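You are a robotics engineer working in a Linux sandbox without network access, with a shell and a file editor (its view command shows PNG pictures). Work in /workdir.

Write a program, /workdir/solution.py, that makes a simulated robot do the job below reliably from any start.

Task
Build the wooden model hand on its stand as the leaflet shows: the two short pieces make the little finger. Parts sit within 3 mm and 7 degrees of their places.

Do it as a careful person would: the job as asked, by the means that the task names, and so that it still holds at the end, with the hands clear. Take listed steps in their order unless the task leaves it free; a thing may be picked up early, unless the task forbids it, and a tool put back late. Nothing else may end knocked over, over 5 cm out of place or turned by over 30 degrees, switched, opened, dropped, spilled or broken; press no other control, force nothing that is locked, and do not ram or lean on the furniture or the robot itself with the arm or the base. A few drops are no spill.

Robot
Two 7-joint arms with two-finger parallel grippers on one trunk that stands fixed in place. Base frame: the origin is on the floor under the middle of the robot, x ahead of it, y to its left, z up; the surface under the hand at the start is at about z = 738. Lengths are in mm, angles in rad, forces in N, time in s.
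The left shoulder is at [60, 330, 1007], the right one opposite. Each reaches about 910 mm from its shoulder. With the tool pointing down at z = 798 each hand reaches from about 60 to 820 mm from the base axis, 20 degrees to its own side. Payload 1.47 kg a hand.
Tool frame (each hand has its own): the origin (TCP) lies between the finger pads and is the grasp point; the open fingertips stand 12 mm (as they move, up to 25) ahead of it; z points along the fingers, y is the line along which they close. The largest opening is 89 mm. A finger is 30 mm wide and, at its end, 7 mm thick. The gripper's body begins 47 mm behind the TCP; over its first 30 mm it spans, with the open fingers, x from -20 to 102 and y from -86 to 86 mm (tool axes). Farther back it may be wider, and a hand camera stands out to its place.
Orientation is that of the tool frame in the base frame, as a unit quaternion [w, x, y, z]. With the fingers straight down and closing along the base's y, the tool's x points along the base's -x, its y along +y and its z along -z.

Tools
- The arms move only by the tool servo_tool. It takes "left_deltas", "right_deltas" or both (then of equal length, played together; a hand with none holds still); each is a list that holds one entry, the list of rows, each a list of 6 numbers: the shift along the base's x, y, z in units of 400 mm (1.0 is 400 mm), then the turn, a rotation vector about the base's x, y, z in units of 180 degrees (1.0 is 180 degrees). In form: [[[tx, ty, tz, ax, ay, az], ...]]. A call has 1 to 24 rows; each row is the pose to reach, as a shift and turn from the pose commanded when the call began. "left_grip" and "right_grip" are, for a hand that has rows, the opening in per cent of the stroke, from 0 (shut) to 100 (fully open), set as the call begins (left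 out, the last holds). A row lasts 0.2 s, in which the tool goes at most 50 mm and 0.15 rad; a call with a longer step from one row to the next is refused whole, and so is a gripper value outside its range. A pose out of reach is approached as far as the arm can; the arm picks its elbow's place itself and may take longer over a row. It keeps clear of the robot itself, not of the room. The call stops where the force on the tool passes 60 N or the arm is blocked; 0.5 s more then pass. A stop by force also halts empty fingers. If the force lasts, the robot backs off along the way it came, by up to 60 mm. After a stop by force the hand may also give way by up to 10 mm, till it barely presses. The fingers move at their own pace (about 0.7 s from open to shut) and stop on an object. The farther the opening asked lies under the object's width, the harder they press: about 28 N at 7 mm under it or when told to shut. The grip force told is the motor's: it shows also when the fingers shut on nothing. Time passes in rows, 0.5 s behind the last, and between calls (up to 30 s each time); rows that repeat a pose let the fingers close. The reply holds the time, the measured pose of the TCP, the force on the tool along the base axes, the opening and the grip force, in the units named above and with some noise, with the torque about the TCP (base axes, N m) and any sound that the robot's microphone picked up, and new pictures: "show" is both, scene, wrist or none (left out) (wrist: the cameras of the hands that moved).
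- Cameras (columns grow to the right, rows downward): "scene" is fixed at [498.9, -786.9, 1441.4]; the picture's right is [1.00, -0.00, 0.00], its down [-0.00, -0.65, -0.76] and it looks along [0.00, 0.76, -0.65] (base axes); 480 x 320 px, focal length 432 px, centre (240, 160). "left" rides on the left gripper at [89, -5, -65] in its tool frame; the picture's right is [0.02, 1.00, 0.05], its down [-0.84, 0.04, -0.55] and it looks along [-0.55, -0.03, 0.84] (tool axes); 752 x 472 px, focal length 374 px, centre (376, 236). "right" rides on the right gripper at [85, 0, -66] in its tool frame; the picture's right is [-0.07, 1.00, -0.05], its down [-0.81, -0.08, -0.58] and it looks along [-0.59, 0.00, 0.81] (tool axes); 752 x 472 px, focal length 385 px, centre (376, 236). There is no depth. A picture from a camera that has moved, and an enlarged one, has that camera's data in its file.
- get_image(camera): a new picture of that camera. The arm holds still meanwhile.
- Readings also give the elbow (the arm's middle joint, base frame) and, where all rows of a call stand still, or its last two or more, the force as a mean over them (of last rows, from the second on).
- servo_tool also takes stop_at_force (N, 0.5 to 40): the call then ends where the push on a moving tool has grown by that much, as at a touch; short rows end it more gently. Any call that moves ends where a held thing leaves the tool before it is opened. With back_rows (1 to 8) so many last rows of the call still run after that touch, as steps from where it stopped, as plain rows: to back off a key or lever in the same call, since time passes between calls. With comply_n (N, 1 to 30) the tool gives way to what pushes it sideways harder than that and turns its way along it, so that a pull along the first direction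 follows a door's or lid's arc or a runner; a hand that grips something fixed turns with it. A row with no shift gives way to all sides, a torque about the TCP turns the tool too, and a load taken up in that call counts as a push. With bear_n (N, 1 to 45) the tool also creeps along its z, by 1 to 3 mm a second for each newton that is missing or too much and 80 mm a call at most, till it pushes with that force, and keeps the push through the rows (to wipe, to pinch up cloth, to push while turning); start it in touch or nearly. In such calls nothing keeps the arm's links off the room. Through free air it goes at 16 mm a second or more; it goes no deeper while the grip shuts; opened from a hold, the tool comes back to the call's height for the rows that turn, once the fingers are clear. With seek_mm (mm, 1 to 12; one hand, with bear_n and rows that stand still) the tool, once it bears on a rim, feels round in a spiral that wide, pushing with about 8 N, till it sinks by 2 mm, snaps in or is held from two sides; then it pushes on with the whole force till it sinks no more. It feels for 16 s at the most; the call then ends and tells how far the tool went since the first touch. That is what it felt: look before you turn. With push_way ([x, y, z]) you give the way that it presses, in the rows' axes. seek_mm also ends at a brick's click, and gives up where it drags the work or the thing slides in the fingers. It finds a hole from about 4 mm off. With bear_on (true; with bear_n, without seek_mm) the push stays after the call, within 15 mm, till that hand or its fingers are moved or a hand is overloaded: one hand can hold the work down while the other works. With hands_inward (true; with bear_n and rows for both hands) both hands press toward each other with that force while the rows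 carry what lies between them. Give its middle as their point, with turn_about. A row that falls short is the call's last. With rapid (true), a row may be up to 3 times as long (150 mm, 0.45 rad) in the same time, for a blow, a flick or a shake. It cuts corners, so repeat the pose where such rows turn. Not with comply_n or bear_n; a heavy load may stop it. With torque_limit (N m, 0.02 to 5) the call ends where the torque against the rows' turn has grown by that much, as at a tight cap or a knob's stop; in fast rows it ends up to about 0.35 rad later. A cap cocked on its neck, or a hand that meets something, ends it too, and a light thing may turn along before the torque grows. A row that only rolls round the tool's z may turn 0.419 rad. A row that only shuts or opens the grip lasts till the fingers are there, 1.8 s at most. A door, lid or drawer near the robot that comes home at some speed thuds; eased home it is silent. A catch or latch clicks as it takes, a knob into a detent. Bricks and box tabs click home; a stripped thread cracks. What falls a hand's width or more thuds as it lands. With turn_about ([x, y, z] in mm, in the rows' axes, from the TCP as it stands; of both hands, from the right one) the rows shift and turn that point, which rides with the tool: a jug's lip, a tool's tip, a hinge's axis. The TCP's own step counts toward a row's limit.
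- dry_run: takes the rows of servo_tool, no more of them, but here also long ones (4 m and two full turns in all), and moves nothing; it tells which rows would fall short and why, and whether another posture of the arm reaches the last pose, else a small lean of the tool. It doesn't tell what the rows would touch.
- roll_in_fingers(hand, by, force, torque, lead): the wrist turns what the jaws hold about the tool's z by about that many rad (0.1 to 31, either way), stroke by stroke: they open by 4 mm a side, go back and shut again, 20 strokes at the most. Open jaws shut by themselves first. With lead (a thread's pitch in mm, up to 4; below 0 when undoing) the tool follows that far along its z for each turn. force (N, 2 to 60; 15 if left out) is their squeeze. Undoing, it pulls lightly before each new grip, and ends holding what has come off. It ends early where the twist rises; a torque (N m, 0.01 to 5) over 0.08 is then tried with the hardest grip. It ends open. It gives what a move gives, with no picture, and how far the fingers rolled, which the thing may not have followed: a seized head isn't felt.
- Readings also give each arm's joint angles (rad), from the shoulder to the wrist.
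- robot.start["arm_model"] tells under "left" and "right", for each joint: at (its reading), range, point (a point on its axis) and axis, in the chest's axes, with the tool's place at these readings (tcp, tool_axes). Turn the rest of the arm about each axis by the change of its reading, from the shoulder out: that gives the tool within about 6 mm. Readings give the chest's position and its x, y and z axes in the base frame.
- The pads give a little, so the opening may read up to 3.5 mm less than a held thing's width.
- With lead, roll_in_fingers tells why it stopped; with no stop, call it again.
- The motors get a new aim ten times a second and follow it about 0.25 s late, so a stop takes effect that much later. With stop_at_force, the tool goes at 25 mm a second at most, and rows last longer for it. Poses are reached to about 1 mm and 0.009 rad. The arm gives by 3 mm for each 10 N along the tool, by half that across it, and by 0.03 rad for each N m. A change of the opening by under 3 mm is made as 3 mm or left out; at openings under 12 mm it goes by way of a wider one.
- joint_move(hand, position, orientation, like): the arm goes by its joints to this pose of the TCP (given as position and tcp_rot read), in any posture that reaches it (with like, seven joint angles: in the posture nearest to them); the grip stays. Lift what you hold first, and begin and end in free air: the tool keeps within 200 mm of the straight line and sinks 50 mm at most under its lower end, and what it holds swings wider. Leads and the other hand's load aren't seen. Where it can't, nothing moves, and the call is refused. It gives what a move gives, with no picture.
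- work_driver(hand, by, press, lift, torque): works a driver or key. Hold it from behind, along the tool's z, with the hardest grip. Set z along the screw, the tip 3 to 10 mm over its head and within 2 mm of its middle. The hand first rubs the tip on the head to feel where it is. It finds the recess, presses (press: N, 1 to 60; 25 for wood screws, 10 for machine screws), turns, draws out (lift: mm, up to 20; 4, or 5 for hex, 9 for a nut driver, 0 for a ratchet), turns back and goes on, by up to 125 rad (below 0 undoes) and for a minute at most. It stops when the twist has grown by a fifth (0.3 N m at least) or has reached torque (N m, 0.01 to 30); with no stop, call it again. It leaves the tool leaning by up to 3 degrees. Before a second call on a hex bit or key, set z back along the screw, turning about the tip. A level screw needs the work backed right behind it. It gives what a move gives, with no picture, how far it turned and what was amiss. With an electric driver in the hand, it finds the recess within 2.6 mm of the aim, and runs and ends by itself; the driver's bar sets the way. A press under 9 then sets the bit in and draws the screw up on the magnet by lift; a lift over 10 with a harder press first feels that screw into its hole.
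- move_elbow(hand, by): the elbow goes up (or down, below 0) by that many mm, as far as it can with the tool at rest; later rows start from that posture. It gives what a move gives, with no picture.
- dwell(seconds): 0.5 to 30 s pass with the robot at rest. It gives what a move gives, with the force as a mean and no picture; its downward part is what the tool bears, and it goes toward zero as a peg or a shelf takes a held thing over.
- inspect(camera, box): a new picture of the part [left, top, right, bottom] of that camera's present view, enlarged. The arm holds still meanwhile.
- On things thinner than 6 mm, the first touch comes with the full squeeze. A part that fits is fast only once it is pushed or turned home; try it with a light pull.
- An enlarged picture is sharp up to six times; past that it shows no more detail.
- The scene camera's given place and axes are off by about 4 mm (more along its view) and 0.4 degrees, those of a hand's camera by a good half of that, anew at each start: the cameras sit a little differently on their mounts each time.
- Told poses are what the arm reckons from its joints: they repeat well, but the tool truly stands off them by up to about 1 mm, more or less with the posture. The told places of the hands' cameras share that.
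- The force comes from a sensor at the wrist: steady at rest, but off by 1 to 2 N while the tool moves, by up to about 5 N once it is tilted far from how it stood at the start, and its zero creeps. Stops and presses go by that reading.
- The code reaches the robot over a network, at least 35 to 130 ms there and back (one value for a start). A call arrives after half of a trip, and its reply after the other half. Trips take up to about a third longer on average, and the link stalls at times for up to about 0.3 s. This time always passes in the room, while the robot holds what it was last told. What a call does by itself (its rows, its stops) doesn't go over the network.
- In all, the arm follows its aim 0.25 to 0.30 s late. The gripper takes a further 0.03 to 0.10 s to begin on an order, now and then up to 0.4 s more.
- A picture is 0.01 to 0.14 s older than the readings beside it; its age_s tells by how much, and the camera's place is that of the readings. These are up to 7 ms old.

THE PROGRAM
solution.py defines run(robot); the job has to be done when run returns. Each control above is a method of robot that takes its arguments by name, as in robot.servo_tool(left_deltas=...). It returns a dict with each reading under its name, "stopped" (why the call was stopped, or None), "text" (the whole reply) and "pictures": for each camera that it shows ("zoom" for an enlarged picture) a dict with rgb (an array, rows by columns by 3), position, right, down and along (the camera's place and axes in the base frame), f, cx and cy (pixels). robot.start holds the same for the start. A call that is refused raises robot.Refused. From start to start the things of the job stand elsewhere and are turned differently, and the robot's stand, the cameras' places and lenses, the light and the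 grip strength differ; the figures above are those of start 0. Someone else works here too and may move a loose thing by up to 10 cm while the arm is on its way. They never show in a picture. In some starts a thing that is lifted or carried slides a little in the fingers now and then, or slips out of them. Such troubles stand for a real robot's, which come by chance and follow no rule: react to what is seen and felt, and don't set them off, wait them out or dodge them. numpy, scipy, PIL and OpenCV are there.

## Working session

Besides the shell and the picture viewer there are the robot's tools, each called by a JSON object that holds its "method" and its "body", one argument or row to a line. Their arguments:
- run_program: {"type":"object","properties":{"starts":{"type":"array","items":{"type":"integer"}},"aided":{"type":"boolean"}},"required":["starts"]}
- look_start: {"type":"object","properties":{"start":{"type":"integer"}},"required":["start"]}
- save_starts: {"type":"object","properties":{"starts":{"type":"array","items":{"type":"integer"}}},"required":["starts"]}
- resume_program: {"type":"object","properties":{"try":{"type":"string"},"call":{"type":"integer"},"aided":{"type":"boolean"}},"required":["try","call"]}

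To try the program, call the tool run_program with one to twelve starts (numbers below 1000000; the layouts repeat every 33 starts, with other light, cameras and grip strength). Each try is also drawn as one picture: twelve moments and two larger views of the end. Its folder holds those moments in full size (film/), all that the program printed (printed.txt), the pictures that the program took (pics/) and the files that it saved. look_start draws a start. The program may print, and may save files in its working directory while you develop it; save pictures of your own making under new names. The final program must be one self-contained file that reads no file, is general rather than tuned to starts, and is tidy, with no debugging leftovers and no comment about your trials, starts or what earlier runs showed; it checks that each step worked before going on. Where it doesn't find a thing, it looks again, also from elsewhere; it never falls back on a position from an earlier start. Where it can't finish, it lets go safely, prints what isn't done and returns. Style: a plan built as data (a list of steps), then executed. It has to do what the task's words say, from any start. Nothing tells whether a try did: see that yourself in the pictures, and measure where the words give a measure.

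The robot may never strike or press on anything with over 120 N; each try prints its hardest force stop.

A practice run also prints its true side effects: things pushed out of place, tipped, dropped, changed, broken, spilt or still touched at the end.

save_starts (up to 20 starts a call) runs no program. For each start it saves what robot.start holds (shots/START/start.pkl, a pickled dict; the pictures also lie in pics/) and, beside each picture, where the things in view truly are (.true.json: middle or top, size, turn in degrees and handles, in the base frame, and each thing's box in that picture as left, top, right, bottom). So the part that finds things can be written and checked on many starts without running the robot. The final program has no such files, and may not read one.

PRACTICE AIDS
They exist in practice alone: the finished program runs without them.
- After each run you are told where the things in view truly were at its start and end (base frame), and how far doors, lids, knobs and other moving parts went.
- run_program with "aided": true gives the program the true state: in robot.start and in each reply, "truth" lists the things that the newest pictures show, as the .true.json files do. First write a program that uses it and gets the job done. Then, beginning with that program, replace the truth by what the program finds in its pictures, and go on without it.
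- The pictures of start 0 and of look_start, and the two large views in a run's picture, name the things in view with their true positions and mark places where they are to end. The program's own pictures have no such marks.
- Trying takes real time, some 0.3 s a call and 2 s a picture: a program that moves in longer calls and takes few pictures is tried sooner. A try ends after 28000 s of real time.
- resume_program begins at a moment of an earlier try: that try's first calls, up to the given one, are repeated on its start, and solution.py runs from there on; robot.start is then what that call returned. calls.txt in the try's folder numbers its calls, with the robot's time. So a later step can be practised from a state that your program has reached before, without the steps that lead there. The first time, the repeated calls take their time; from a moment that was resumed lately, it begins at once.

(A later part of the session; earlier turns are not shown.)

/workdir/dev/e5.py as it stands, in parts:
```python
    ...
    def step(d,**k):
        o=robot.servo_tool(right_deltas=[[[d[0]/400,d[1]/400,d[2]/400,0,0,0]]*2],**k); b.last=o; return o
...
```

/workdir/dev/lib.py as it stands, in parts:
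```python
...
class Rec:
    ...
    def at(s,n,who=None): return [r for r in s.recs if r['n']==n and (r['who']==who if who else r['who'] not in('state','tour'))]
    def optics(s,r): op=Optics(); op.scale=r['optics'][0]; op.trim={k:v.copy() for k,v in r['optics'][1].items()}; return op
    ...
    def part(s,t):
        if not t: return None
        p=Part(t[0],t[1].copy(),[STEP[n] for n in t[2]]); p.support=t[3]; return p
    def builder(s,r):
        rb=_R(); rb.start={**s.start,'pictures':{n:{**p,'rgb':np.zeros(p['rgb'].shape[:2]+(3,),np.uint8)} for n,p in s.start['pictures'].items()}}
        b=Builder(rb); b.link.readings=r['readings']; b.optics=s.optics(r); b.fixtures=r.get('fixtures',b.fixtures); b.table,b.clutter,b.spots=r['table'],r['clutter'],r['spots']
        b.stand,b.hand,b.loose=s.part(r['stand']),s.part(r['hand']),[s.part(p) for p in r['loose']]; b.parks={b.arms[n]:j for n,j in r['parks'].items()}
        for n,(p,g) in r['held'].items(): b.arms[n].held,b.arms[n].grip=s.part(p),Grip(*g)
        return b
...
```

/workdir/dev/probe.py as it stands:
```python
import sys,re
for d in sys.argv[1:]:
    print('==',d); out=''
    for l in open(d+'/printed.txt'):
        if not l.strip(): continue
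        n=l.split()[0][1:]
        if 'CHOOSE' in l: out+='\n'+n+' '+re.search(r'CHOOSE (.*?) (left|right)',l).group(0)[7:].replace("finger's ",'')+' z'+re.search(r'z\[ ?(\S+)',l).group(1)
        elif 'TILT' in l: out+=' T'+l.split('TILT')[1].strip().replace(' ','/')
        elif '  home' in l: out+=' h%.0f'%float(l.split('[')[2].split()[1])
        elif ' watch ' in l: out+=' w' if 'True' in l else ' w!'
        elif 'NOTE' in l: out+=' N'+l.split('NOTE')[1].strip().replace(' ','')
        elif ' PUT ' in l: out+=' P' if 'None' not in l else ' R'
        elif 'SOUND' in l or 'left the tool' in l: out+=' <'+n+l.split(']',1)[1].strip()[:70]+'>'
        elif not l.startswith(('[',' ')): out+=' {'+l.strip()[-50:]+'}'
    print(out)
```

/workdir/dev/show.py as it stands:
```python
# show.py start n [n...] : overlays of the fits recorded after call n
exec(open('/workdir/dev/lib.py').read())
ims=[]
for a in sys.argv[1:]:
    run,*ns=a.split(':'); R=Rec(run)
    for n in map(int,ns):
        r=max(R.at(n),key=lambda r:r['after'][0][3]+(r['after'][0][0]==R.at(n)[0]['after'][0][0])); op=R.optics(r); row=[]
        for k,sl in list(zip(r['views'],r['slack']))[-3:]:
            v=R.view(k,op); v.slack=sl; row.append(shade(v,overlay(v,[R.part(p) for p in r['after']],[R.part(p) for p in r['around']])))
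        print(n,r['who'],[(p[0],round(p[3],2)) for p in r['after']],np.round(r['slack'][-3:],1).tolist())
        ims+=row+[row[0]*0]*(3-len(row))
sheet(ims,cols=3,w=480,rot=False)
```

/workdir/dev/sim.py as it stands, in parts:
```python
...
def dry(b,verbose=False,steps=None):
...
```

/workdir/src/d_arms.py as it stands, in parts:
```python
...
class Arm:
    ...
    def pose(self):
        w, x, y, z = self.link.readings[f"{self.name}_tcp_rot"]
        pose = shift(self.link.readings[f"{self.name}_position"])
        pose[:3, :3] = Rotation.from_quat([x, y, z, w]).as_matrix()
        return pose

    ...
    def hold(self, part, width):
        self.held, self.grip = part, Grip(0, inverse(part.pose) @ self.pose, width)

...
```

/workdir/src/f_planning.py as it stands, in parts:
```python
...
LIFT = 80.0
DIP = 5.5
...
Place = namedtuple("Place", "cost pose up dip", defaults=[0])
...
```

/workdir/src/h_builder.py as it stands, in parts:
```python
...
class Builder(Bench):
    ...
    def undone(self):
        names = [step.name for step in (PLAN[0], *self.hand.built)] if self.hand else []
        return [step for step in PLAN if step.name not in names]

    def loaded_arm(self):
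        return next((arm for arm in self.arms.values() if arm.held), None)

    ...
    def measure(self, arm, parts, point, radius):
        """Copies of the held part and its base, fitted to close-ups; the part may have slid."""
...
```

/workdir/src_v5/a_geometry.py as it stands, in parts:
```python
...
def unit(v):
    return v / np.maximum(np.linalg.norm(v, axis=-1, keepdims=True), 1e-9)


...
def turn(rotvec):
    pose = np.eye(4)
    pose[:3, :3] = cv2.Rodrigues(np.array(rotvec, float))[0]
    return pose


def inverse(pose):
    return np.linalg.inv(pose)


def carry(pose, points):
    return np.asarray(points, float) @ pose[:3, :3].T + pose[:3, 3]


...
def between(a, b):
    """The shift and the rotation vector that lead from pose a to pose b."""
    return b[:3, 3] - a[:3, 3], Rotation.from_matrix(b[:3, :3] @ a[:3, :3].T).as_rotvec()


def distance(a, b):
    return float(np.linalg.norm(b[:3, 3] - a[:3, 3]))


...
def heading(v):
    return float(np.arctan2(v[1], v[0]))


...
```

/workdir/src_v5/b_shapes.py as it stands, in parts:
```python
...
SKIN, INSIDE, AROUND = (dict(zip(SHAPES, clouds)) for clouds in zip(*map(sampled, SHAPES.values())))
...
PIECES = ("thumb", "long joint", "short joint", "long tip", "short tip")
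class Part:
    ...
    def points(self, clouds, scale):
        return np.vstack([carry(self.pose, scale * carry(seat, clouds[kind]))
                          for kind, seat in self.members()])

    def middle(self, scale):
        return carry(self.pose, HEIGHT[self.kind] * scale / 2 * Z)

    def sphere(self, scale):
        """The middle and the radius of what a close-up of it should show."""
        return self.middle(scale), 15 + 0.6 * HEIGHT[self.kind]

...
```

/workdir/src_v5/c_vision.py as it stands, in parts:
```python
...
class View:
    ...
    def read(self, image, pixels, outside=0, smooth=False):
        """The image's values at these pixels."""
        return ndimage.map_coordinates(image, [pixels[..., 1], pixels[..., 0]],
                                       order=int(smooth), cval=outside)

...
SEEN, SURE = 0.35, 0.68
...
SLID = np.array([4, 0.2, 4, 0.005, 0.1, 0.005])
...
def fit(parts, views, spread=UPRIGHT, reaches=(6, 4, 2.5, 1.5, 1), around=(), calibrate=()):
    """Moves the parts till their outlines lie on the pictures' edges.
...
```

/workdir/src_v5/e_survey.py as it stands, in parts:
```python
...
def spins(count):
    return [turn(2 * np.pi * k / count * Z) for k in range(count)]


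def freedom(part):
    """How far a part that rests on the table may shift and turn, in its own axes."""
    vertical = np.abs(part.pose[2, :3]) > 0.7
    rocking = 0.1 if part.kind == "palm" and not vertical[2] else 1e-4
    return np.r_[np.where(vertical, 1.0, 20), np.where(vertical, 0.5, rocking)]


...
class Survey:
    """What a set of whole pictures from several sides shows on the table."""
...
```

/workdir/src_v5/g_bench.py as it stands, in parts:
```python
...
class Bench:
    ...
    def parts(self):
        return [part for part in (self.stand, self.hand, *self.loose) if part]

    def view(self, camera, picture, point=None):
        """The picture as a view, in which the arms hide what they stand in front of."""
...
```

```bash
cd /workdir && for s in 330 331 334 337 340 344; do echo == $s; grep -v "^     [lst][oh]\|^     stand\|calibrate\|near \|watch\|SURVEY\|^$\|above\|home\|identify\|sits" runs/025_start$s/printed.txt | cut -c1-150 | head -32; done
```

```text
== 330
     palm [ 716. -262.  788.] up 1.0 yaw 46 m1.34 s0.88 
[55 t92 c47] CHOOSE palm right [ 716. -262.  738.] cost 0.5+0.6+0.6 tcp[ 7.   0.  63.7] z[ 0. -0. -1.] to [ 642. -169.  850.]
[65 t136 c48]   pick r palm 0.64 e53 d[-0.2 -0.   0. ] r[ 0.  -0.   0.1]
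[67 t140 c51] FAULTS {'palm': np.str_('early'), "little finger's tip": np.str_('letgo'), "ring finger's joint": np.str_('letgo')}
[68 t144 c51] DROP early [ 720.6 -258.7  911.5]
[69 t146 c51]   SOUND heard: thud
palm: the palm is no longer in the fingers
     palm [ 723. -166.  762.] up 0.1 yaw 33 m1.05 s0.74 
[97 t180 c93] CHOOSE palm right [ 749. -209.  758.] cost 7.3+0.6+0.8 tcp[-21.1 -16.2 112. ] z[ 0.48  0.84 -0.26] to [ 626. -155.  898.]
[107 t226 c93]   pick r palm 0.63 e31 d[ 0.7 -0.5  0.3] r[-0.3 -0.4  0.2]
[109 t230 c96]  PUT palm open 0.3 cost 0.8 tcp[ 625.1 -154.7  898.3] z[ 0.85 -0.47 -0.25] x [ 0.2 -0.1  1. ]
[109 t230 c96]   REFUSED joint_move was refused: it found no way there; nothing moved right [677.1, -122.6, 867.5] [0.358, 0.534, -0.002, 1.693, -0.23
[114 t239 c96]   sight lrs palm 0.07 e-83 d[-0.1  0.   0.1] r[ 0.1  0.2 -0. ] stand 0.87 e179 d[ 1.1 -2.7 -1.5] r[ 0.1 -0.1  0.9]
[119 t248 c101]   sight lrs palm 0.14 e-62 d[-0.1  0.1  0.1] r[ 0.2  0.1 -0. ] stand 0.83 e188 d[-1.2  1.2 -0.4] r[-0.2 -0.1 -0.3]
[123 t261 c104]   STOP servo_tool 4 stopped in row 9 (right hand): the force on the tool changed by as much as was asked; the commanded pose now lies 
palm: the palm does not sit in the fingers as it did
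     palm [ 502. -140.  754.] up -0.1 yaw -77 m1.17 s0.83 
palm: no grip on the palm is in reach
     palm [ 502. -139.  753.] up -0.1 yaw -77 m1.16 s0.84 
palm: no grip on the palm is in reach
palm: the palm is not in sight
palm: the palm is not in sight
Not done: palm, thumb, index finger's joint, middle finger's joint, ring finger's joint, little finger's joint, index finger's tip, middle finger's ti
[234 t492 c199] END
== 331
     palm [ 812. -217.  786.] up 1.0 yaw -64 m1.20 s0.81 
[67 t151 c103] CHOOSE palm left [526.  -2. 736.] cost 0.5+0.0+0.0 tcp[ 3.5  0.  35.1] z[ 0. -0. -1.] to [398. -38. 771.]
[77 t184 c103]   pick l short joint 0.93 e61 d[ 0.   0.1 -0.1] r[-0. -0.  0.]
[79 t188 c103] FAULTS {'palm': np.str_('late'), "ring finger's joint": np.str_('letgo'), "ring finger's tip": np.str_('early')}
[79 t188 c103]  PUT None open -0.7 cost 0.0 tcp[398.6 -38.5 770.5] z[ 0.  0. -1.] x [ 0.7 -0.7 -0. ]
[83 t189 c104]   sight lrs short joint 0.74 e29 d[0.1 0.1 0. ] r[-0.  0.  0.]
[83 t189 c104]   slid lrs short joint 0.74 e29 d[0.1 0.  0.2] r[-0.  0.  0.]
[83 t189 c104]   slid lrs short joint 0.89 e34 d[-5.2  5.3 -0.6] r[11.1 11.1 -0. ]
[83 t189 c104]   slid lrs short joint 0.75 e28 d[ 5.1 -4.9 -1.2] r[-11.4 -11.4   0. ]
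[83 t189 c104]   slid lrs short joint 0.70 e21 d[-3.1  3.2  3.4] r[4.1 4.2 0. ]
[83 t189 c104]   slid lrs short joint 0.66 e18 d[ 2.  -1.9  2.3] r[-6.9 -6.8  0. ]
[88 t194 c104]   sight lrs short joint 0.89 e36 d[ 0. -0. -0.] r[ 0.  0. -0.]
[90 t198 c104]   STOP servo_tool 3 stopped in row 5 (left hand): the force on the tool changed by as much as was asked; the commanded pose now lies on
[92 t202 c106] CHOOSE palm right [ 812. -217.  736.] cost 5.3+0.6+0.9 tcp[-11.7 -13.5 113.1] z[ 0.    0.34 -0.94] to [565. -76. 897.]
[103 t215 c107]   pick r palm 0.82 e120 d[-0.3  0.  -0.3] r[-0. -0.  0.]
[107 t224 c109] DROP late [572.1 -72.1 993.1]
palm: the palm is no longer in the fingers
     palm [632.  26. 752.] up -0.1 yaw -21 m1.08 s0.72 
palm: no grip on the palm is in reach
     palm [632.  26. 752.] up -0.1 yaw -21 m1.04 s0.70 
palm: no grip on the palm is in reach
     palm [632.  26. 752.] up -0.1 yaw -21 m1.11 s0.73 
palm: no grip on the palm is in reach
     palm [632.  25. 752.] up -0.1 yaw -21 m1.07 s0.71 
Not done: palm, thumb, index finger's joint, middle finger's joint, ring finger's joint, little finger's joint, index finger's tip, middle finger's ti
[240 t488 c267] END
== 334
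     palm [ 697. -324.  778.] up 1.0 yaw -169 m1.25 s0.84 
[51 t81 c64] CHOOSE palm right [ 697. -324.  733.] cost 0.1+0.0+0.6 tcp[ 4.  -0.  60.2] z[-0.34  0.   -0.94] to [585. -42. 836.]
[61 t142 c65]   pick r palm 0.86 e143 d[-0.1  0.   0.1] r[ 0. -0. -0.]
[63 t146 c77] FAULTS {'palm': np.str_('late'), "little finger's tip": np.str_('letgo'), 'thumb': np.str_('letgo')}
[65 t163 c77] DROP late [578.  -43.4 931.7]
[66 t164 c77]   SOUND heard: thud
[67 t166 c77]   SOUND heard: thud
palm: the palm is no longer in the fingers
     palm [446. -10. 750.] up 0.0 yaw 25 m1.16 s0.79 
[143 t312 c185] CHOOSE palm right [465. -52. 750.] cost 7.7+0.4+0.8 tcp[-10.5 -18.7 102.9] z[ 0.    0.97 -0.26] to [565. -45. 879.]
[153 t332 c185]   pick r palm 0.65 e32 d[ 0.9 -0.7  0.1] r[ 0.  -0.2  0.4]
[155 t337 c194]  PUT palm open 0.1 cost 0.8 tcp[565.4 -44.8 880.3] z[ 0.87  0.42 -0.26] x [0.2 0.1 1. ]
[160 t349 c194]   sight lrs palm 0.08 e-135 d[-0.  -0.1 -0. ] r[-0.1  0.  -0. ] stand 0.89 e280 d[ 0.4 -1.   0.1] r[-0.  -0.  -0.5]
[165 t358 c197]   sight lrs palm 0.10 e-129 d[ 0.1 -0.   0. ] r[-0.  -0.1 -0.1] stand 0.87 e266 d[ 0.4 -0.5 -0.4] r[ 0.   0.  -0.5]
[167 t366 c200]   REFUSED joint_move was refused: it found no way there; nothing moved right [565.4, -44.5, 960.1] [0.546, 0.38, 0.03, 2.491, 0.141, -
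[168 t369 c200]   REFUSED joint_move was refused: it found no way there; nothing moved right [571.6, -190.9, 917.8] [0.405, 0.023, -0.131, 2.543, 0.03
[172 t378 c200]   STOP servo_tool 4 stopped in row 12 (right hand): the force on the tool changed by as much as was asked; the commanded pose now lies
palm: the palm does not sit in the fingers as it did
     palm [ 467. -141.  747.] up -0.1 yaw -23 m1.19 s0.80 
palm: no grip on the palm is in reach
     palm [ 467. -141.  747.] up -0.1 yaw -23 m1.16 s0.78 
palm: no grip on the palm is in reach
     palm [ 467. -141.  747.] up -0.1 yaw -23 m1.22 s0.82 
palm: no grip on the palm is in reach
Not done: palm, thumb, index finger's joint, middle finger's joint, ring finger's joint, little finger's joint, index finger's tip, middle finger's ti
[392 t819 c469] END
== 337
     palm [846.  20. 784.] up 1.0 yaw -50 m1.19 s0.81 
[58 t98 c54] CHOOSE palm left [846.  20. 739.] cost 0.9+1.0+0.9 tcp[-19.8   0.   50.8] z[ 0.87 -0.   -0.5 ] to [608.  81. 833.]
[69 t144 c56]   pick l palm 0.84 e112 d[-0.2  0.3  0.2] r[-0.  -0.  -0.1]
[71 t148 c56]   STOP servo_tool None stopped in row 9 (left hand): the held thing left the tool; the commanded pose is now the measured one
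palm: the palm is no longer in the fingers
palm: the palm is not in sight
palm: the palm is not in sight
palm: the palm is not in sight
palm: the palm is not in sight
palm: the palm is not in sight
palm: the palm is not in sight
palm: the palm is not in sight
palm: the palm is not in sight
palm: the palm is not in sight
palm: the palm is not in sight
Not done: palm, thumb, index finger's joint, middle finger's joint, ring finger's joint, little finger's joint, index finger's tip, middle finger's ti
[329 t554 c132] END
== 340
     palm [680.  18. 791.] up 1.0 yaw -139 m1.31 s0.86 
[54 t85 c63] CHOOSE palm right [680.  18. 744.] cost 0.1+0.0+0.1 tcp[ 7.5 -0.  59.6] z[-0.34  0.   -0.94] to [614. 113. 850.]
[61 t140 c63]   gone lrs stand 0.01 e-311 d[-0.  0. -0.] r[-0.  0.  0.]
palm: the stand is no longer where it was
     palm [680.  18. 791.] up 1.0 yaw -139 m1.29 s0.83 
[92 t178 c96] CHOOSE palm left [680.  18. 745.] cost 0.0+1.8+1.0 tcp[ 0.   0.  60.7] z[ 0. -0. -1.] to [679. 168. 850.]
[102 t216 c97]   pick l palm 0.72 e97 d[-0.3 -0.   0.6] r[-0.  0.  0.]
[104 t220 c104] FAULTS {'palm': np.str_('early'), 'thumb': np.str_('early'), "middle finger's tip": np.str_('late')}
[105 t229 c104] DROP early [680.  20. 916.]
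[106 t230 c104]   SOUND heard: thud
palm: the palm is no longer in the fingers
     palm [767. -49. 759.] up -0.1 yaw -108 m1.08 s0.72 
palm: no grip on the palm is in reach
     palm [766. -49. 760.] up -0.1 yaw -108 m1.11 s0.74 
palm: no grip on the palm is in reach
     palm [767. -49. 758.] up -0.1 yaw -108 m1.09 s0.73 
palm: no grip on the palm is in reach
     palm [767. -50. 758.] up -0.1 yaw -108 m1.11 s0.75 
Not done: palm, thumb, index finger's joint, middle finger's joint, ring finger's joint, little finger's joint, index finger's tip, middle finger's ti
[221 t456 c230] END
== 344
     palm [ 539. -272.  796.] up 1.0 yaw 2 m1.34 s0.88 
[53 t89 c46] CHOOSE palm right [ 539. -272.  746.] cost 0.1+0.0+0.6 tcp[ 3.2  0.  64.2] z[-0.34 -0.   -0.94] to [ 601. -101.  858.]
[63 t134 c47]   pick r palm 0.66 e58 d[-0.3 -0.1 -0.2] r[-0.  -0.   0.1]
[65 t138 c52] FAULTS {'palm': np.str_('letgo'), "ring finger's joint": np.str_('letgo'), "middle finger's joint": np.str_('early')}
[68 t152 c52]   STOP servo_tool 4 stopped in row 14 (right hand): the force on the tool changed by as much as was asked; the commanded pose now lies o
palm: test let go
     palm [391. -99. 796.] up 1.0 yaw 114 m1.24 s0.83 
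[102 t204 c95] CHOOSE palm left [391. -99. 745.] cost 0.1+0.0+0.3 tcp[ 3.9 -0.  63.9] z[-0.34  0.   -0.94] to [ 601. -100.  858.]
[112 t251 c95]   pick l palm 0.83 e127 d[-0.3  0.  -0.1] r[-0.  -0.   0.1]
[114 t256 c100]  PUT palm open -0.8 cost 0.3 tcp[ 600.7 -100.   858.2] z[ 0.14 -0.31 -0.94] x [ 0.4 -0.9  0.3]
[118 t263 c101]   sight lrs palm 0.86 e331 d[-0.   0.1  0.1] r[ 0.1 -0.2  0. ] stand 0.84 e301 d[-0.2 -0.4  1.1] r[-0.1  0.1  1.1]
[123 t268 c101]   sight lrs palm 0.87 e308 d[-0.1 -0.   0.1] r[-0.   0.1 -0. ] stand 0.80 e198 d[-0.2 -0.   0.1] r[-0.1  0.3  0.5]
[130 t278 c102]   NOTE 0.5 mm 0.3 deg
[130 t278 c102] CHOOSE thumb right [554. -29. 759.] cost 0.1+0.1+0.0 tcp[-4.1  0.  59.6] z[ 0.34 -0.   -0.94] to [ 636. -185.  882.]
[141 t293 c103]   pick r thumb 0.94 e69 d[-0.   0.1  0.1] r[ 0. -0.  0.]
[143 t297 c103]  PUT thumb open -2.9 cost 0.0 tcp[ 636.8 -185.4  882.7] z[ 0.08  0.63 -0.77] x [0.9 0.2 0.3]
[148 t302 c104]   sight lrs thumb 0.84 e59 d[ 0.3 -0.1 -0.1] r[ 0.  -0.2 -0.1] palm 0.75 e211 d[-0.4 -0.2 -0.2] r[-0.1  0.1  0. ]
[153 t308 c104]   sight lrs thumb 0.82 e38 d[ 0.1 -0.1 -0. ] r[ 0.1 -0.1 -0.1] palm 0.77 e190 d[ 0.1  0.1 -0.4] r[ 0.  0. -0.]
[160 t318 c104]   NOTE 0.8 mm 0.3 deg
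[160 t318 c105] CHOOSE index finger's joint right [344.  -5. 745.] cost 0.0+0.0+0.5 tcp[ 0.   0.  38.4] z[ 0. -0. -1.] to [ 617. -136.  916.]
[170 t329 c106]   pick r long joint 0.95 e77 d[-0.5 -0.2 -0.4] r[ 0. -0.  0.]
[172 t333 c106]  PUT index finger's joint open -0.5 cost 0.4 tcp[ 616.7 -135.1  916.9] z[-0.  0. -1.] x [-0.4  0.9  0. ]
[176 t336 c106]   sight lrs long joint 0.89 e124 d[0.  0.1 0. ] r[0. 0. 0.] palm 0.85 e367 d[-0.   0.7 -0.1] r[ 0.2 -0.   0.1]
[181 t341 c106]   sight lrs long joint 0.92 e134 d[-0.   0.1 -0. ] r[-0.  0.  0.] palm 0.85 e253 d[ 0.2 -0.3 -0.3] r[-0.1  0.   0.1]
[188 t350 c107]   NOTE 0.4 mm 0.5 deg
[188 t350 c110] CHOOSE middle finger's joint right [393.   8. 746.] cost 0.1+0.1+0.6 tcp[ 3.5  0.  43.9] z[ 0. -0. -1.] to [ 606. -111.  927.]
[198 t364 c110]   pick r long joint 0.94 e76 d[ 0.  -0.2 -0.4] r[ 0. -0.  0.]
[201 t370 c110] DROP early [395.6  10.1 899.2]
[202 t372 c110]   SOUND heard: thud
middle finger's joint: the long joint is no longer in the fingers
     palm [ 602. -103.  845.] up 1.0 yaw 115 m1.22 s0.85 
[274 t524 c158] CHOOSE middle finger's joint right [ 704. -178.  746.] cost 0.6+0.3+1.2 tcp[-16.1   0.   38.1] z[ 0.64 -0.   -0.77] to [601. -99. 921.
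```

```bash
cd /workdir && sed -n 68,73p runs/025_start337/calls.txt | cut -c1-260; python3 dev/probe.py runs/025_start344 | tail -4 | cut -c1-500; grep -n "long joint \[" runs/025_start344/printed.txt | tail -12;  python3 dev/show.py 025_start337:69 025_start330:114 025_start334:160
```

```text
68 144.0 s servo_tool
69 144.1 s inspect
70 145.6 s servo_tool
71 148.3 s servo_tool
72 152.9 s joint_move
73 155.1 s joint_move
130 thumb right z0.34 P h0 N0.8mm0.3deg
160 index joint right z0. P h0 N0.4mm0.5deg
188 middle joint right z0. <202SOUND heard: thud> { joint: the long joint is no longer in the fingers} w
274 middle joint right z0.64 P h-0 N0.4mm0.3deg {ring finger's joint: no long joint is in sight} w {ring finger's joint: no long joint is in sight} w {ring finger's joint: no long joint is in sight} w {ring finger's joint: no long joint is in sight} w {ring finger's joint: no long joint is in sight} w {ring finger's joint: no long joint is in sight} w {nger's tip, ring finger's tip, little finger's tip}
9:     long joint [ 704. -178.  771.] up 1.0 yaw -0 m1.38 s0.89 
13:     long joint [344.  -5. 771.] up 1.0 yaw 0 m1.30 s0.87 
14:     long joint [393.   8. 771.] up 1.0 yaw -0 m1.29 s0.83 
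29:     long joint [ 704. -178.  771.] up 1.0 yaw -0 m1.61 s0.87 
33:     long joint [393.   8. 770.] up 1.0 yaw -0 m1.50 s0.83 
34:     long joint [344.  -5. 770.] up 1.0 yaw -0 m1.42 s0.86
78:[260 t499 c152]   near llr long joint [425.  25. 756.] False 0.50
86:     long joint [ 704. -178.  771.] up 1.0 yaw 0 m1.61 s0.87 
110:[366 t706 c205]   near llr long joint [425.  27. 756.] False 0.48
152:[543 t1091 c353]   near llr long joint [425.  25. 757.] False 0.51
153:[543 t1091 c353]   near llr long joint [425.  25. 757.] False 0.51
154:[543 t1091 c353]   near llr long joint [425.  26. 756.] False 0.47
69 pick [('palm', np.float64(0.84))] [[0.0, -0.0, -0.0]]
114 sight [('palm', np.float64(0.16)), ('stand', np.float64(0.87))] [[-1.6, 2.9, 0.4], [0.2, -0.1, 0.1], [-0.5, 1.0, -1.5]]
160 sight [('palm', np.float64(0.2)), ('stand', np.float64(0.89))] [[-0.6, 1.5, 0.5], [-0.0, -0.1, -0.0], [-0.6, 0.3, -0.5]]
```

View /workdir/dev/sheet.png

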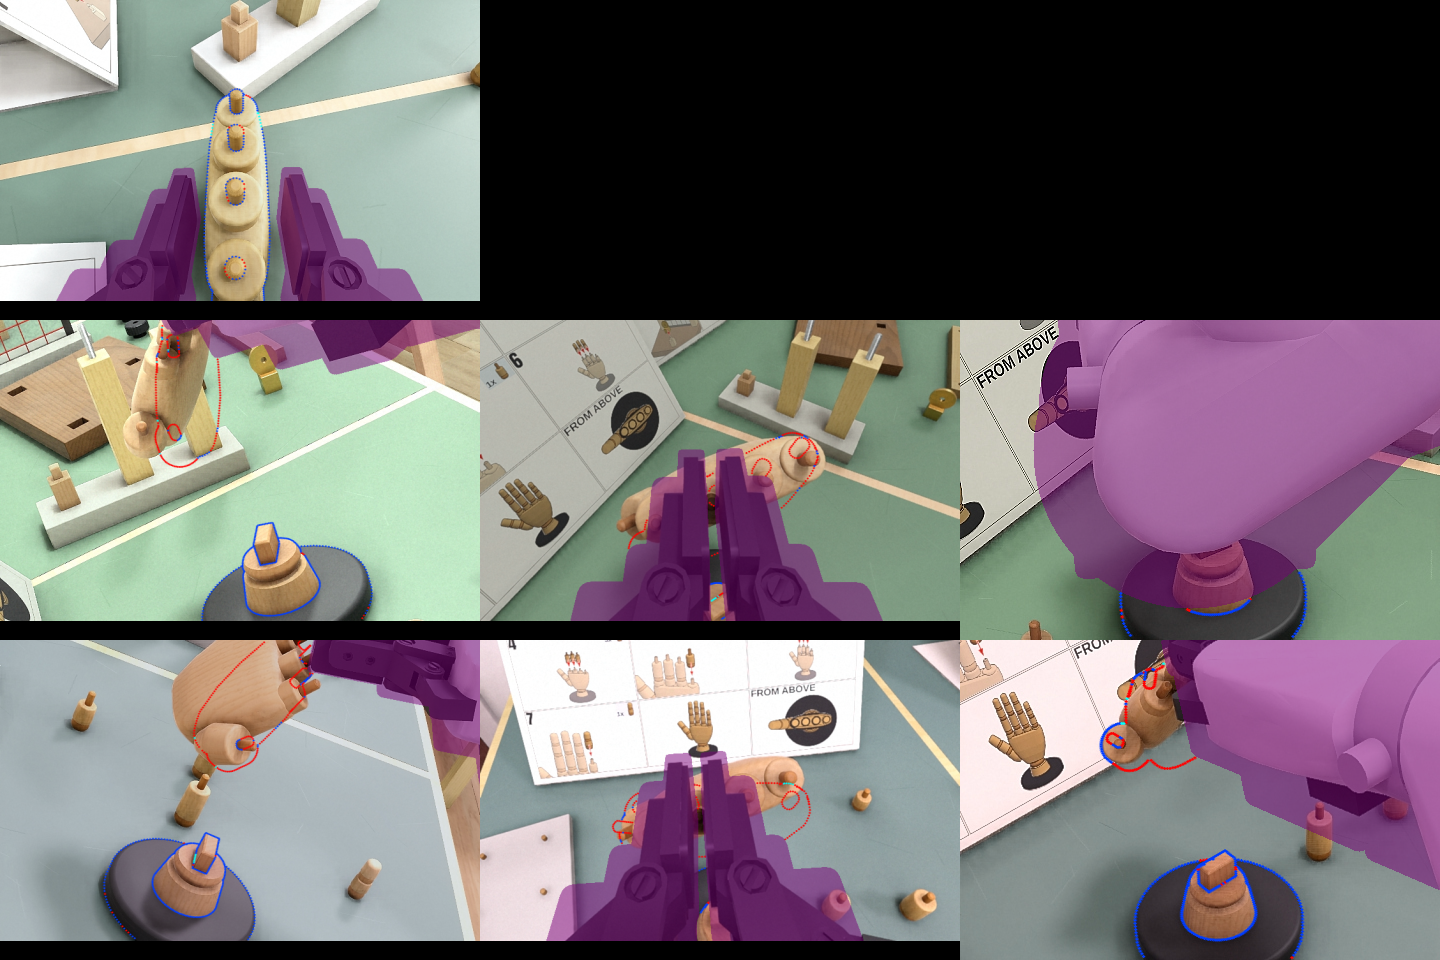

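```bash
cd /workdir && python3 dev/show.py 025_start344:260:543; cat src/c_vision.py
```

```text
260 match [('long joint', np.float64(0.5))] [[-0.5, 0.4, 0.0], [0.2, -0.2, -0.2], [0.3, -0.2, -0.2]]
543 match [('long joint', np.float64(0.51))] [[0.2, -0.0, -0.1], [-0.4, 0.0, -0.3], [0.2, -0.0, 0.0]]
# ------------------------------------------------------------------ vision

class Optics:
    """What the pictures have taught: the kit's size and how each camera really sits."""

    def __init__(self):
        self.gains = {name: np.ones(3) for name in ("left", "right", "scene")}
        self.reset()

    def reset(self):
        self.scale = 1.0
        self.trim = {name: np.zeros(6) for name in self.gains}

    def balance(self, camera, rgb):
        """Takes the brightest things in a whole picture as white."""
        pixels = cv2.blur(np.float32(rgb), (3, 3))[::4, ::4].reshape(-1, 3) + 1
        white = np.median(pixels[pixels.min(1) >= np.percentile(pixels.min(1), 95)], 0)
        self.gains[camera] = np.clip(white[1] / white, 0.9, 1.1)


# Outline points, the normals of the planes through them and the camera, how far out
# along those the edge lies, mm per pixel, how sure the edge is and how sure it should be.
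Edges = namedtuple("Edges", "points planes gap grain trust expected")


def camera_pose(picture):
    pose = shift(picture["position"])
    pose[:3, :3] = np.array([picture[k] for k in ("right", "down", "along")]).T
    return pose


class View:
    """One picture, with its colour maps and a mask of what hides the table."""

    def __init__(self, picture, camera, optics):
        self.camera, self.optics = camera, optics
        self.told = camera_pose(picture)
        self.f = picture["f"]
        self.middle = np.array([picture["cx"], picture["cy"]]) - 0.5
        self.rgb = picture["rgb"]
        r, g, b = cv2.split(cv2.GaussianBlur(np.float32(self.rgb * optics.gains[camera]), (0, 0), 0.9))
        total = r + g + b + 60
        self.warmth = (1.3 * r - 0.3 * g - b) / total
        self.redness = (r - g) / total
        self.light = (r + g + b) / 3
        self.glare = cv2.blur(self.rgb[..., 0], (3, 3)) > 240
        self.hidden = np.zeros(r.shape, np.uint8)
        self.slack = np.zeros(3)
        self.doubt = 0.4
        self.mend_glare()

    def mend_glare(self):
        """Gives overexposed patches the colour of wood where wood surrounds them."""
        patches, count = ndimage.label(self.glare & (self.warmth < 0.09))
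        borders = cv2.dilate(np.float32(patches), None) * (patches == 0)
        wooden = ndimage.sum((self.warmth >= 0.09) - 0.22, borders, np.arange(count + 1)) > 0
        self.warmth[wooden[patches] & (patches > 0)] = 0.12

    @property
    def pose(self):
        trim = self.optics.trim[self.camera]
        return shift(self.slack) @ self.told @ shift(trim[:3]) @ turn(trim[3:])

    def stuffs(self):
        """Masks of wood, of the green mat, and of other pale and dark things."""
        wood = (self.warmth > 0.065) & (self.redness > -0.01)
        mat = (self.redness < min(0.33 * np.percentile(self.redness, 4), -0.01)) & ~wood & ~self.glare
        dark = self.light < 0.5 * np.percentile(self.light, 98)
        other = ~wood & ~mat
        masks = np.dstack([wood, mat, other & ~dark, other & dark])
        return np.float32(masks & (self.hidden == 0)[..., None])

    def project(self, points):
        """Pixels and depths of points given in the base frame."""
        pose = self.pose
        local = (points - pose[:3, 3]) @ pose[:3, :3]
        depth = np.maximum(local[..., 2], 1.0)
        return self.middle + self.f * local[..., :2] / depth[..., None], depth

    def read(self, image, pixels, outside=0, smooth=False):
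        """The image's values at these pixels."""
        return ndimage.map_coordinates(image, [pixels[..., 1], pixels[..., 0]],
                                       order=int(smooth), cval=outside)

    def paint(self, mask, points, margin=0.0):
        """Fills the outline of a convex solid, widened by a margin in mm."""
        pixels, depth = self.project(points)
        if depth.min() > 1:
            hull = cv2.convexHull(np.int32(np.clip(np.round(pixels), -20000, 20000)))
            cv2.fillConvexPoly(mask, hull, 1)
            if margin:
                width = int(min(2 * margin * self.f / depth.mean(), 3000)) + 1
                cv2.polylines(mask, [hull], True, 1, width)

    def depth_of(self, solid):
        return self.project(solid.points.mean(0))[1]

    def cover(self, solids, margin=0.0):
        """The mask of what the wooden ones of these solids cover."""
        mask = np.zeros_like(self.hidden)
        for solid in solids:
            if solid.look != "dark":
                self.paint(mask, solid.points, margin)
        return mask

    def surroundings(self, part, parts):
        """Masks of what may stand in front of the part, and of the other parts behind it."""
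        depth = max(map(self.depth_of, part.solids(self.optics.scale)))
        solids = [s for other in set(parts) - {part} for s in other.solids(self.optics.scale)]
        return (self.cover([s for s in solids if self.depth_of(s) < depth], 0.7) | self.hidden,
                self.cover([s for s in solids if self.depth_of(s) >= depth], 0.7))

    def rim(self, points):
        """Points along a convex solid's outline, and the outward normals in the picture."""
        pixels, depth = self.project(points)
        order = cv2.convexHull(np.float32(pixels), returnPoints=False)[:, 0]
        order = np.r_[order, order[0]]
        sides = np.diff(pixels[order], axis=0)
        ends = np.r_[0, np.cumsum(np.linalg.norm(sides, axis=1) + 1e-9)]
        step = max(2.0, self.f / depth.mean(), ends[-1] / 150)
        at = np.arange(step / 2, ends[-1], step)
        side = np.searchsorted(ends, at) - 1
        share = ((at - ends[side]) / (ends[side + 1] - ends[side]))[:, None]
        found = points[order[side]] * (1 - share) + points[order[side + 1]] * share
        return found, unit(sides[side][:, ::-1] * [1, -1])

    def outline(self, part, surroundings, reach):
        """The part's outline as far as it is in sight: points, normals and looks."""
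        solids = part.solids(self.optics.scale)
        rims = [self.rim(solid.points) for solid in solids]
        points, normals = (np.vstack(column) for column in zip(*rims))
        looks = np.concatenate([[s.look] * len(rim[0]) for s, rim in zip(solids, rims)])
        pixels, depth = self.project(points)
        front, behind = surroundings
        beyond = pixels + 2.5 * normals
        far = beyond + ((reach + 1.5) * self.f / depth)[:, None] * normals
        clear = (self.read(front, beyond, 1) | self.read(front, pixels - normals, 1)) == 0
        clear &= self.read(behind, beyond) <= self.read(behind, far)
        clear &= (self.read(self.cover(solids), pixels + 1.5 * normals) == 0) | np.isin(looks, ("peg", "tenon"))
        return points[clear], normals[clear], looks[clear]

    def edges(self, part, surroundings, reach):
        """Seeks the picture's edges within reach (mm) of the part's outline."""
        points, normals, looks = self.outline(part, surroundings, reach)
        if not len(points):
            return None
        pixels, depth = self.project(points)
        grain = depth / self.f
        span = int(np.clip(reach / grain.mean(), 2, 120)) + 1
        steps = np.arange(-span - 2, span + 3)
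        line = pixels[:, None] + steps[:, None] * normals[:, None]
        values = np.array([self.read(image, line, np.nan, True)
                           for image in (self.warmth, self.redness, self.light)])
        values[:, self.read(self.hidden, line) > 0] = np.nan
        warmth, redness, light = values[0], values[1], values[2] + 20
        colour = np.array([warmth * light, 1.5 * redness * light, 0.2 * light])
        change = np.linalg.norm(colour[..., 1:-3] - colour[..., 3:-1]
                                + 0.5 * (colour[..., :-4] - colour[..., 4:]), axis=0)
        middle, before, after = change[:, 1:-1], change[:, :-2], change[:, 2:]
        warmer, redder, lighter = (v[:, 1:-5] - v[:, 5:-1] for v in (warmth, redness, 0.2 * np.log(light)))
        wood = warmth > 0.055
        dark, pegs = (looks == "dark")[:, None], (looks == "peg")[:, None] & wood[:, 5:-1]
        cue = np.select([dark, pegs], [redder - lighter, warmer - lighter], warmer)
        contrast = middle / light[:, 3:-3]
        peak = (middle >= before) & (middle > after) & (contrast > 0.045)
        wooden = ndimage.maximum_filter1d((warmth > 0.04) | (light > 250), 5, mode="nearest", origin=2)[:, 1:-5]
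        peak &= np.where(dark | pegs, cue > 0.02, wooden)
        merit = np.where(peak, np.minimum(contrast, 0.1) + np.clip(cue, 0, 0.15), 0)
        best = (np.arange(len(points)), np.argmax(merit * np.exp(-(steps[3:-3] / span) ** 2), 1))
        bend = np.minimum(before[best] - 2 * middle[best] + after[best], -1e-9)
        offset = steps[3:-3][best[1]] + 0.5 * (before[best] - after[best]) / bend
        trust = np.where(merit[best] > 0, np.clip(cue[best] / 0.06, 0.3, 1), 0)
        expected = np.where(wood[:, span + 5] & wood[:, span] & (looks == "wood"), 0.3, 1.0)
        planes = np.c_[normals, -np.sum(normals * (pixels - self.middle), 1) / self.f]
        gap = np.where(trust > 0, offset, 0) * grain / np.linalg.norm(planes, axis=1)
        return Edges(points, unit(planes) @ self.pose[:3, :3].T, gap, grain, trust,
                     np.maximum(expected, trust))


SEEN, SURE = 0.35, 0.68

# How far a part may be from where it is believed to be: shifts, then turns, in its own axes.
FIXED = np.full(6, 1e-4)
UPRIGHT = np.array([20, 20, 1.0, 1e-4, 1e-4, 0.5])
STEADY = np.array([0.2, 0.2, 0.2, 0.005, 0.005, 0.005])
SLID = np.array([4, 0.2, 4, 0.005, 0.1, 0.005])
RELEASED = np.array([4, 4, 4, 0.02, 0.02, 0.02])
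MOUNTED = np.array([4, 4, 2, 0.01, 0.01, 0.05])
OPTICS_SPREAD = {"scale": [0.05], "left": [2.0] * 3 + [0.004] * 3, "right": [2.0] * 3 + [0.004] * 3,
                 "scene": [5.0] * 3 + [0.008] * 3}


def fit(parts, views, spread=UPRIGHT, reaches=(6, 4, 2.5, 1.5, 1), around=(), calibrate=()):
    """Moves the parts till their outlines lie on the pictures' edges.

    spread tells how far a part may shift and turn (its own axes). calibrate names what
    else is fitted: the kit's "scale" and the seats of cameras. Each part's support
    becomes the share of its outline that was found; its evidence also grows with the length.
    """
    if not views:
        return
    optics = views[0].optics
    cameras = list(optics.trim)
    size = 6 * len(parts)
    trims = size + 1
    slacks = trims + 6 * len(cameras)
    spreads = np.concatenate([np.broadcast_to(spread, (len(parts), 6)).ravel(),
                              *(np.multiply(OPTICS_SPREAD[name], 1 if name in calibrate else 1e-4)
                                for name in ("scale", *cameras)),
                              np.repeat([view.doubt for view in views], 3)])
    spreads[[6 * p + 5 for p, part in enumerate(parts) if part.kind in PIECES]] = 1e-4
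    gone = np.zeros(len(spreads))
    gone[trims:slacks] = np.concatenate([optics.trim[c] * (c in calibrate) for c in cameras])
    for view in views:
        view.slack = np.zeros(3)
    surroundings = {}
    for reach in reaches:
        normal = np.diag(spreads ** -2.0)
        pull = -gone / spreads ** 2
        tally = np.zeros((len(parts), 2))
        pivots = [part.middle(optics.scale) for part in parts]
        for v, view in enumerate(views):
            eye, axes = view.pose[:3, 3], view.pose[:3, :3]
            for p, part in enumerate(parts):
                if (v, p) not in surroundings or len(parts) > 1:
                    surroundings[v, p] = view.surroundings(part, [*parts, *around])
                edges = view.edges(part, surroundings[v, p], reach)
                if edges is None:
                    continue
                points, planes, gap, grain, trust, expected = edges
                tally[p] += trust @ np.exp(-(gap / (0.6 + 0.7 * grain)) ** 2), expected.sum()
                weight = trust / ((0.3 + grain) * (1 + (gap / (0.35 * reach + 0.5 * grain)) ** 2)) ** 2
                own = part.pose[:3, :3]
                slope = np.c_[planes @ own, np.cross(points - pivots[p], planes) @ own,
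                              np.sum(planes * (points - part.pose[:3, 3]), 1),
                              -planes @ axes, -np.cross(points - eye, planes) @ axes, -planes]
                trim = trims + 6 * cameras.index(view.camera)
                at = np.r_[6 * p:6 * p + 6, size, trim:trim + 6, slacks + 3 * v:slacks + 3 * v + 3]
                normal[np.ix_(at, at)] += slope.T @ (slope * weight[:, None])
                pull[at] += slope.T @ (weight * gap)
        change = np.linalg.solve(normal, pull)
        gone += change
        for p, part in enumerate(parts):
            part.pose = nudged(part.pose, *change[6 * p:6 * p + 6].reshape(2, 3) @ part.pose[:3, :3].T, pivots[p])
            part.support, part.evidence = tally[p, 0] / (tally[p, 1] + 5), tally[p] @ [1, -0.4]
        optics.scale *= 1 + change[size]
        for camera, step in zip(cameras, change[trims:slacks].reshape(-1, 6)):
            optics.trim[camera] += step
        for view, step in zip(views, change[slacks:].reshape(-1, 3)):
            view.slack = view.slack + step
```

View /workdir/dev/sheet.png

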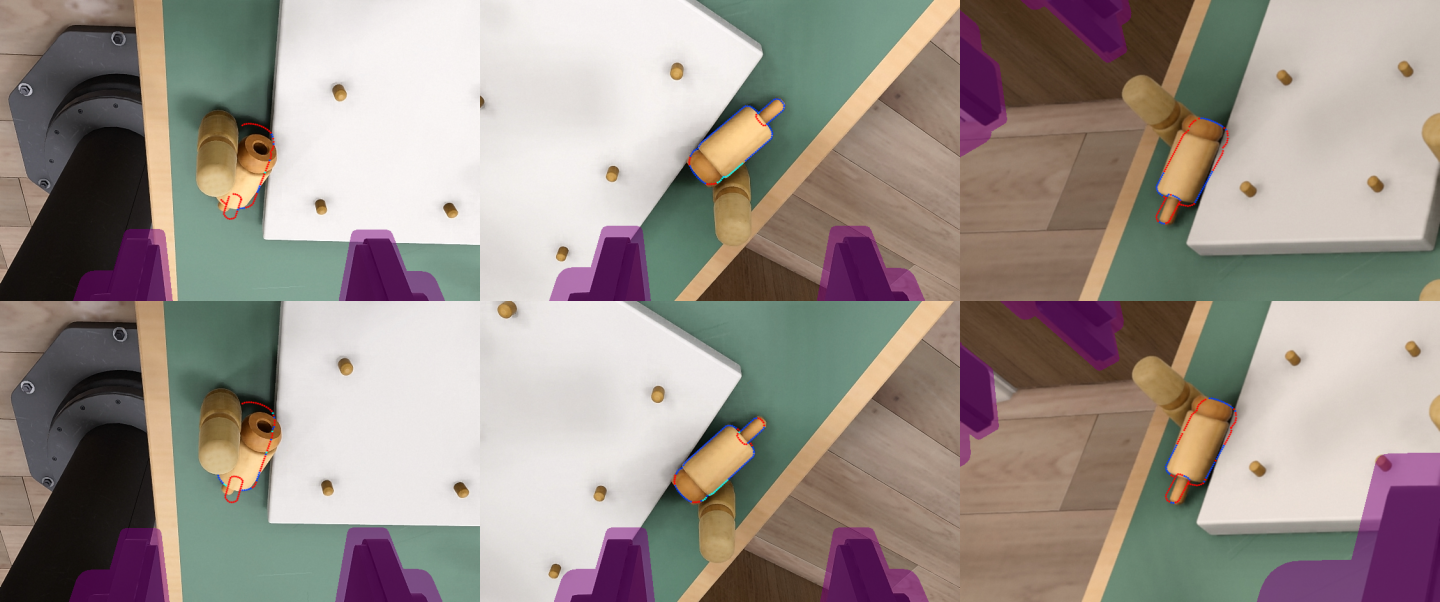

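```bash
cd /workdir && python3 - <<'E'
import sys; sys.path.insert(0,'/workdir/dev'); from ed import sub
sub('e',("""    rocking = 0.1 if part.kind == "palm" and not vertical[2] else 1e-4
    return np.r_[np.where(vertical, 1.0, 20), np.where(vertical, 0.5, rocking)]
""","""    return np.r_[np.where(vertical, 1.0, 20), np.where(vertical, 0.5, 1e-4 if part.upright else 0.04)]
"""),('may shift and turn, in its own axes."""','may shift and turn, in its own axes; it may lie aslant."""'))
sub('f',(("    axis = pose[:3, 2]\n    if kind in PIECES","def rough_costs"),
'''    axis = pose[:3, 2]
    if axis[2] > 0.7:
        return [Place(preference * (1 - spin[0, 0]), pose @ spin, axis) for spin in spins(24 if kind in PIECES else 1)]
    poses = [pose @ turn(heading(pose[2]) * Z) @ spin for spin in spins(2)] if kind in PIECES else [pose]
    return [Place(abs(lean), pose, unit(Z + lean * axis), DIP) for pose in poses for lean in (0, 0.5, -0.5)]


'''))
sub('h',("""
        def fitted(spread, slid=0""","""        skin = carry(inverse(arm.pose), arm.held.points(SKIN, self.scale))
        pinched = skin[np.argsort(np.linalg.norm(skin - 12 * Z, axis=1))[:30]].mean(0)

        def fitted(spread, slid=0"""),("carry(arm.pose, 12 * Z))","carry(arm.pose, pinched))"),
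(("        slid = max((fitted(SLID","        better ="),"""        starts = list(itertools.product((0, 8, 16), (0, 0.3, -0.3)))
        if steady[0].support < SEEN:
            starts += [(0, swung) for swung in np.linspace(-1.3, 1.3, 22)]
        slid = max((fitted(SLID, *start) for start in starts), key=lambda tries: tries[0].evidence)
"""),("the part may have slid.","the part may have slid or swung."),
("""35, 50, 65, LIFT)])
""","""35, 50, 65, LIFT)])
        if part.kind == "palm" and not part.upright:
            arm.hold(self.measure(arm, [arm.held], *arm.held.sphere(self.scale))[0], grip.width)
"""))
E
cat > /tmp/b.py <<'E'
exec(open('/workdir/dev/sim.py').read().split("if __name__")[0])
R=Rec('025_start344')
for n in (260,543):
    r=max(R.at(n),key=lambda r:r['after'][0][3]); op=R.optics(r); V=[R.view(k,op) for k in r['views']]; p=R.part(r['before'][0])
    fit([p],V,freedom(p),r['reaches'],[R.part(q) for q in r['around']]); print(n,p.support,p.pose[:3,2],p.middle(op.scale))
for run,ns in (('025_start330',(114,119)),('025_start334',(160,165))):
    R=Rec(run)
    for n in ns:
        r=R.at(n)[0]; st=[s for s in R.recs if s['who']=='state' and s['n']<n][-1]; b=R.builder(st); arm=b.loaded_arm(); parts=[R.part(p) for p in r['before']]; arm.held=parts[0]; b.stand=parts[1]
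        T=parts[0].pose@arm.grip.tool; x,y,z,w=Rotation.from_matrix(T[:3,:3]).as_quat(); b.link.readings={**b.link.readings,arm.name+'_position':T[:3,3],arm.name+'_tcp_rot':[w,x,y,z]}
        b.close_ups=lambda *a:[R.view(k,b.optics) for k in r['views']]; t=time.time()
        f=b.measure(arm,parts,0,0); print(run,n,f[0].support,np.degrees(between(parts[0].pose,f[0].pose)[1])@T[:3,:3],time.time()-t)
E
cat > /tmp/a.py <<'E'
exec(open('/workdir/dev/sim.py').read().split("if __name__")[0])
for run in sys.argv[1:]:
    R=Rec(run); sts=[r for r in R.recs if r['who']=='state']; t=[r for r in R.recs if r['who']=='tour'][0]; op=R.optics(sts[0])
    S=Survey([R.view(n,op) for n in t['views']],sts[0]['table']); seen=[]
    for st in sts:
        b=R.builder(st); b.inland=S.inland; step=b.undone()[0]; ly=[p for p in b.loose if not p.upright and p.kind==step.kind]
        if not ly or st['held']: continue
        if any(distance(ly[0].pose,q)<4 for q in seen): continue
        u=b.undone; b.undone=lambda:[s for s in u() if s is step]
        seen.append(ly[0].pose); print(run,st['n'],ly[0].middle(b.scale),ly[0].pose[:3,2],dry(b),flush=True)
E
(python3 /tmp/b.py; timeout 500 python3 /tmp/a.py 025_start340 ) > /tmp/s0.txt 2>&1 & timeout 560 python3 /tmp/a.py 025_start330 025_start334 025_start331; wait; cat /tmp/s0.txt
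```

```text
025_start330 97 [ 722.78 -166.04  762.03] [-0.52  0.85  0.07] ok   7s j4 r60p_/8.5
025_start330 156 [ 501.99 -139.54  753.59] [-0.97 -0.23 -0.11] ok   6s j5 r90p_/8.7
025_start334 143 [445.59 -10.42 750.11] [-0.43  0.9   0.01] ok   21s j5 r60p_/8.7
025_start334 253 [ 466.82 -141.4   747.19] [-0.38 -0.92 -0.11] ok   30s j4 r75p_/9.3
palm: no grip on the palm is in reach
025_start331 153 [632.22  25.69 751.6 ] [ 0.36  0.93 -0.11] FAIL 2s j0 
260 0.8770860410343764 [-0.92 -0.24 -0.3 ] [424.94  24.93 757.58]
543 0.8978590354012383 [-0.92 -0.23 -0.31] [424.86  24.79 757.78]
025_start330 114 0.07239560174482117 [-0.03 -0.16 -0.03] 9.961526870727539
025_start330 119 0.14622991094207324 [ 0.03 -0.25  0.15] 9.983909130096436
025_start334 160 0.08384777819352687 [-0.05 -0.08 -0.02] 8.828874349594116
025_start334 165 0.10157717824070481 [-0.09  0.08 -0.03] 8.457554340362549
palm: no grip on the palm is in reach
025_start340 134 [766.73 -49.27 759.22] [ 0.95 -0.31 -0.11] FAIL 7s j0 
```

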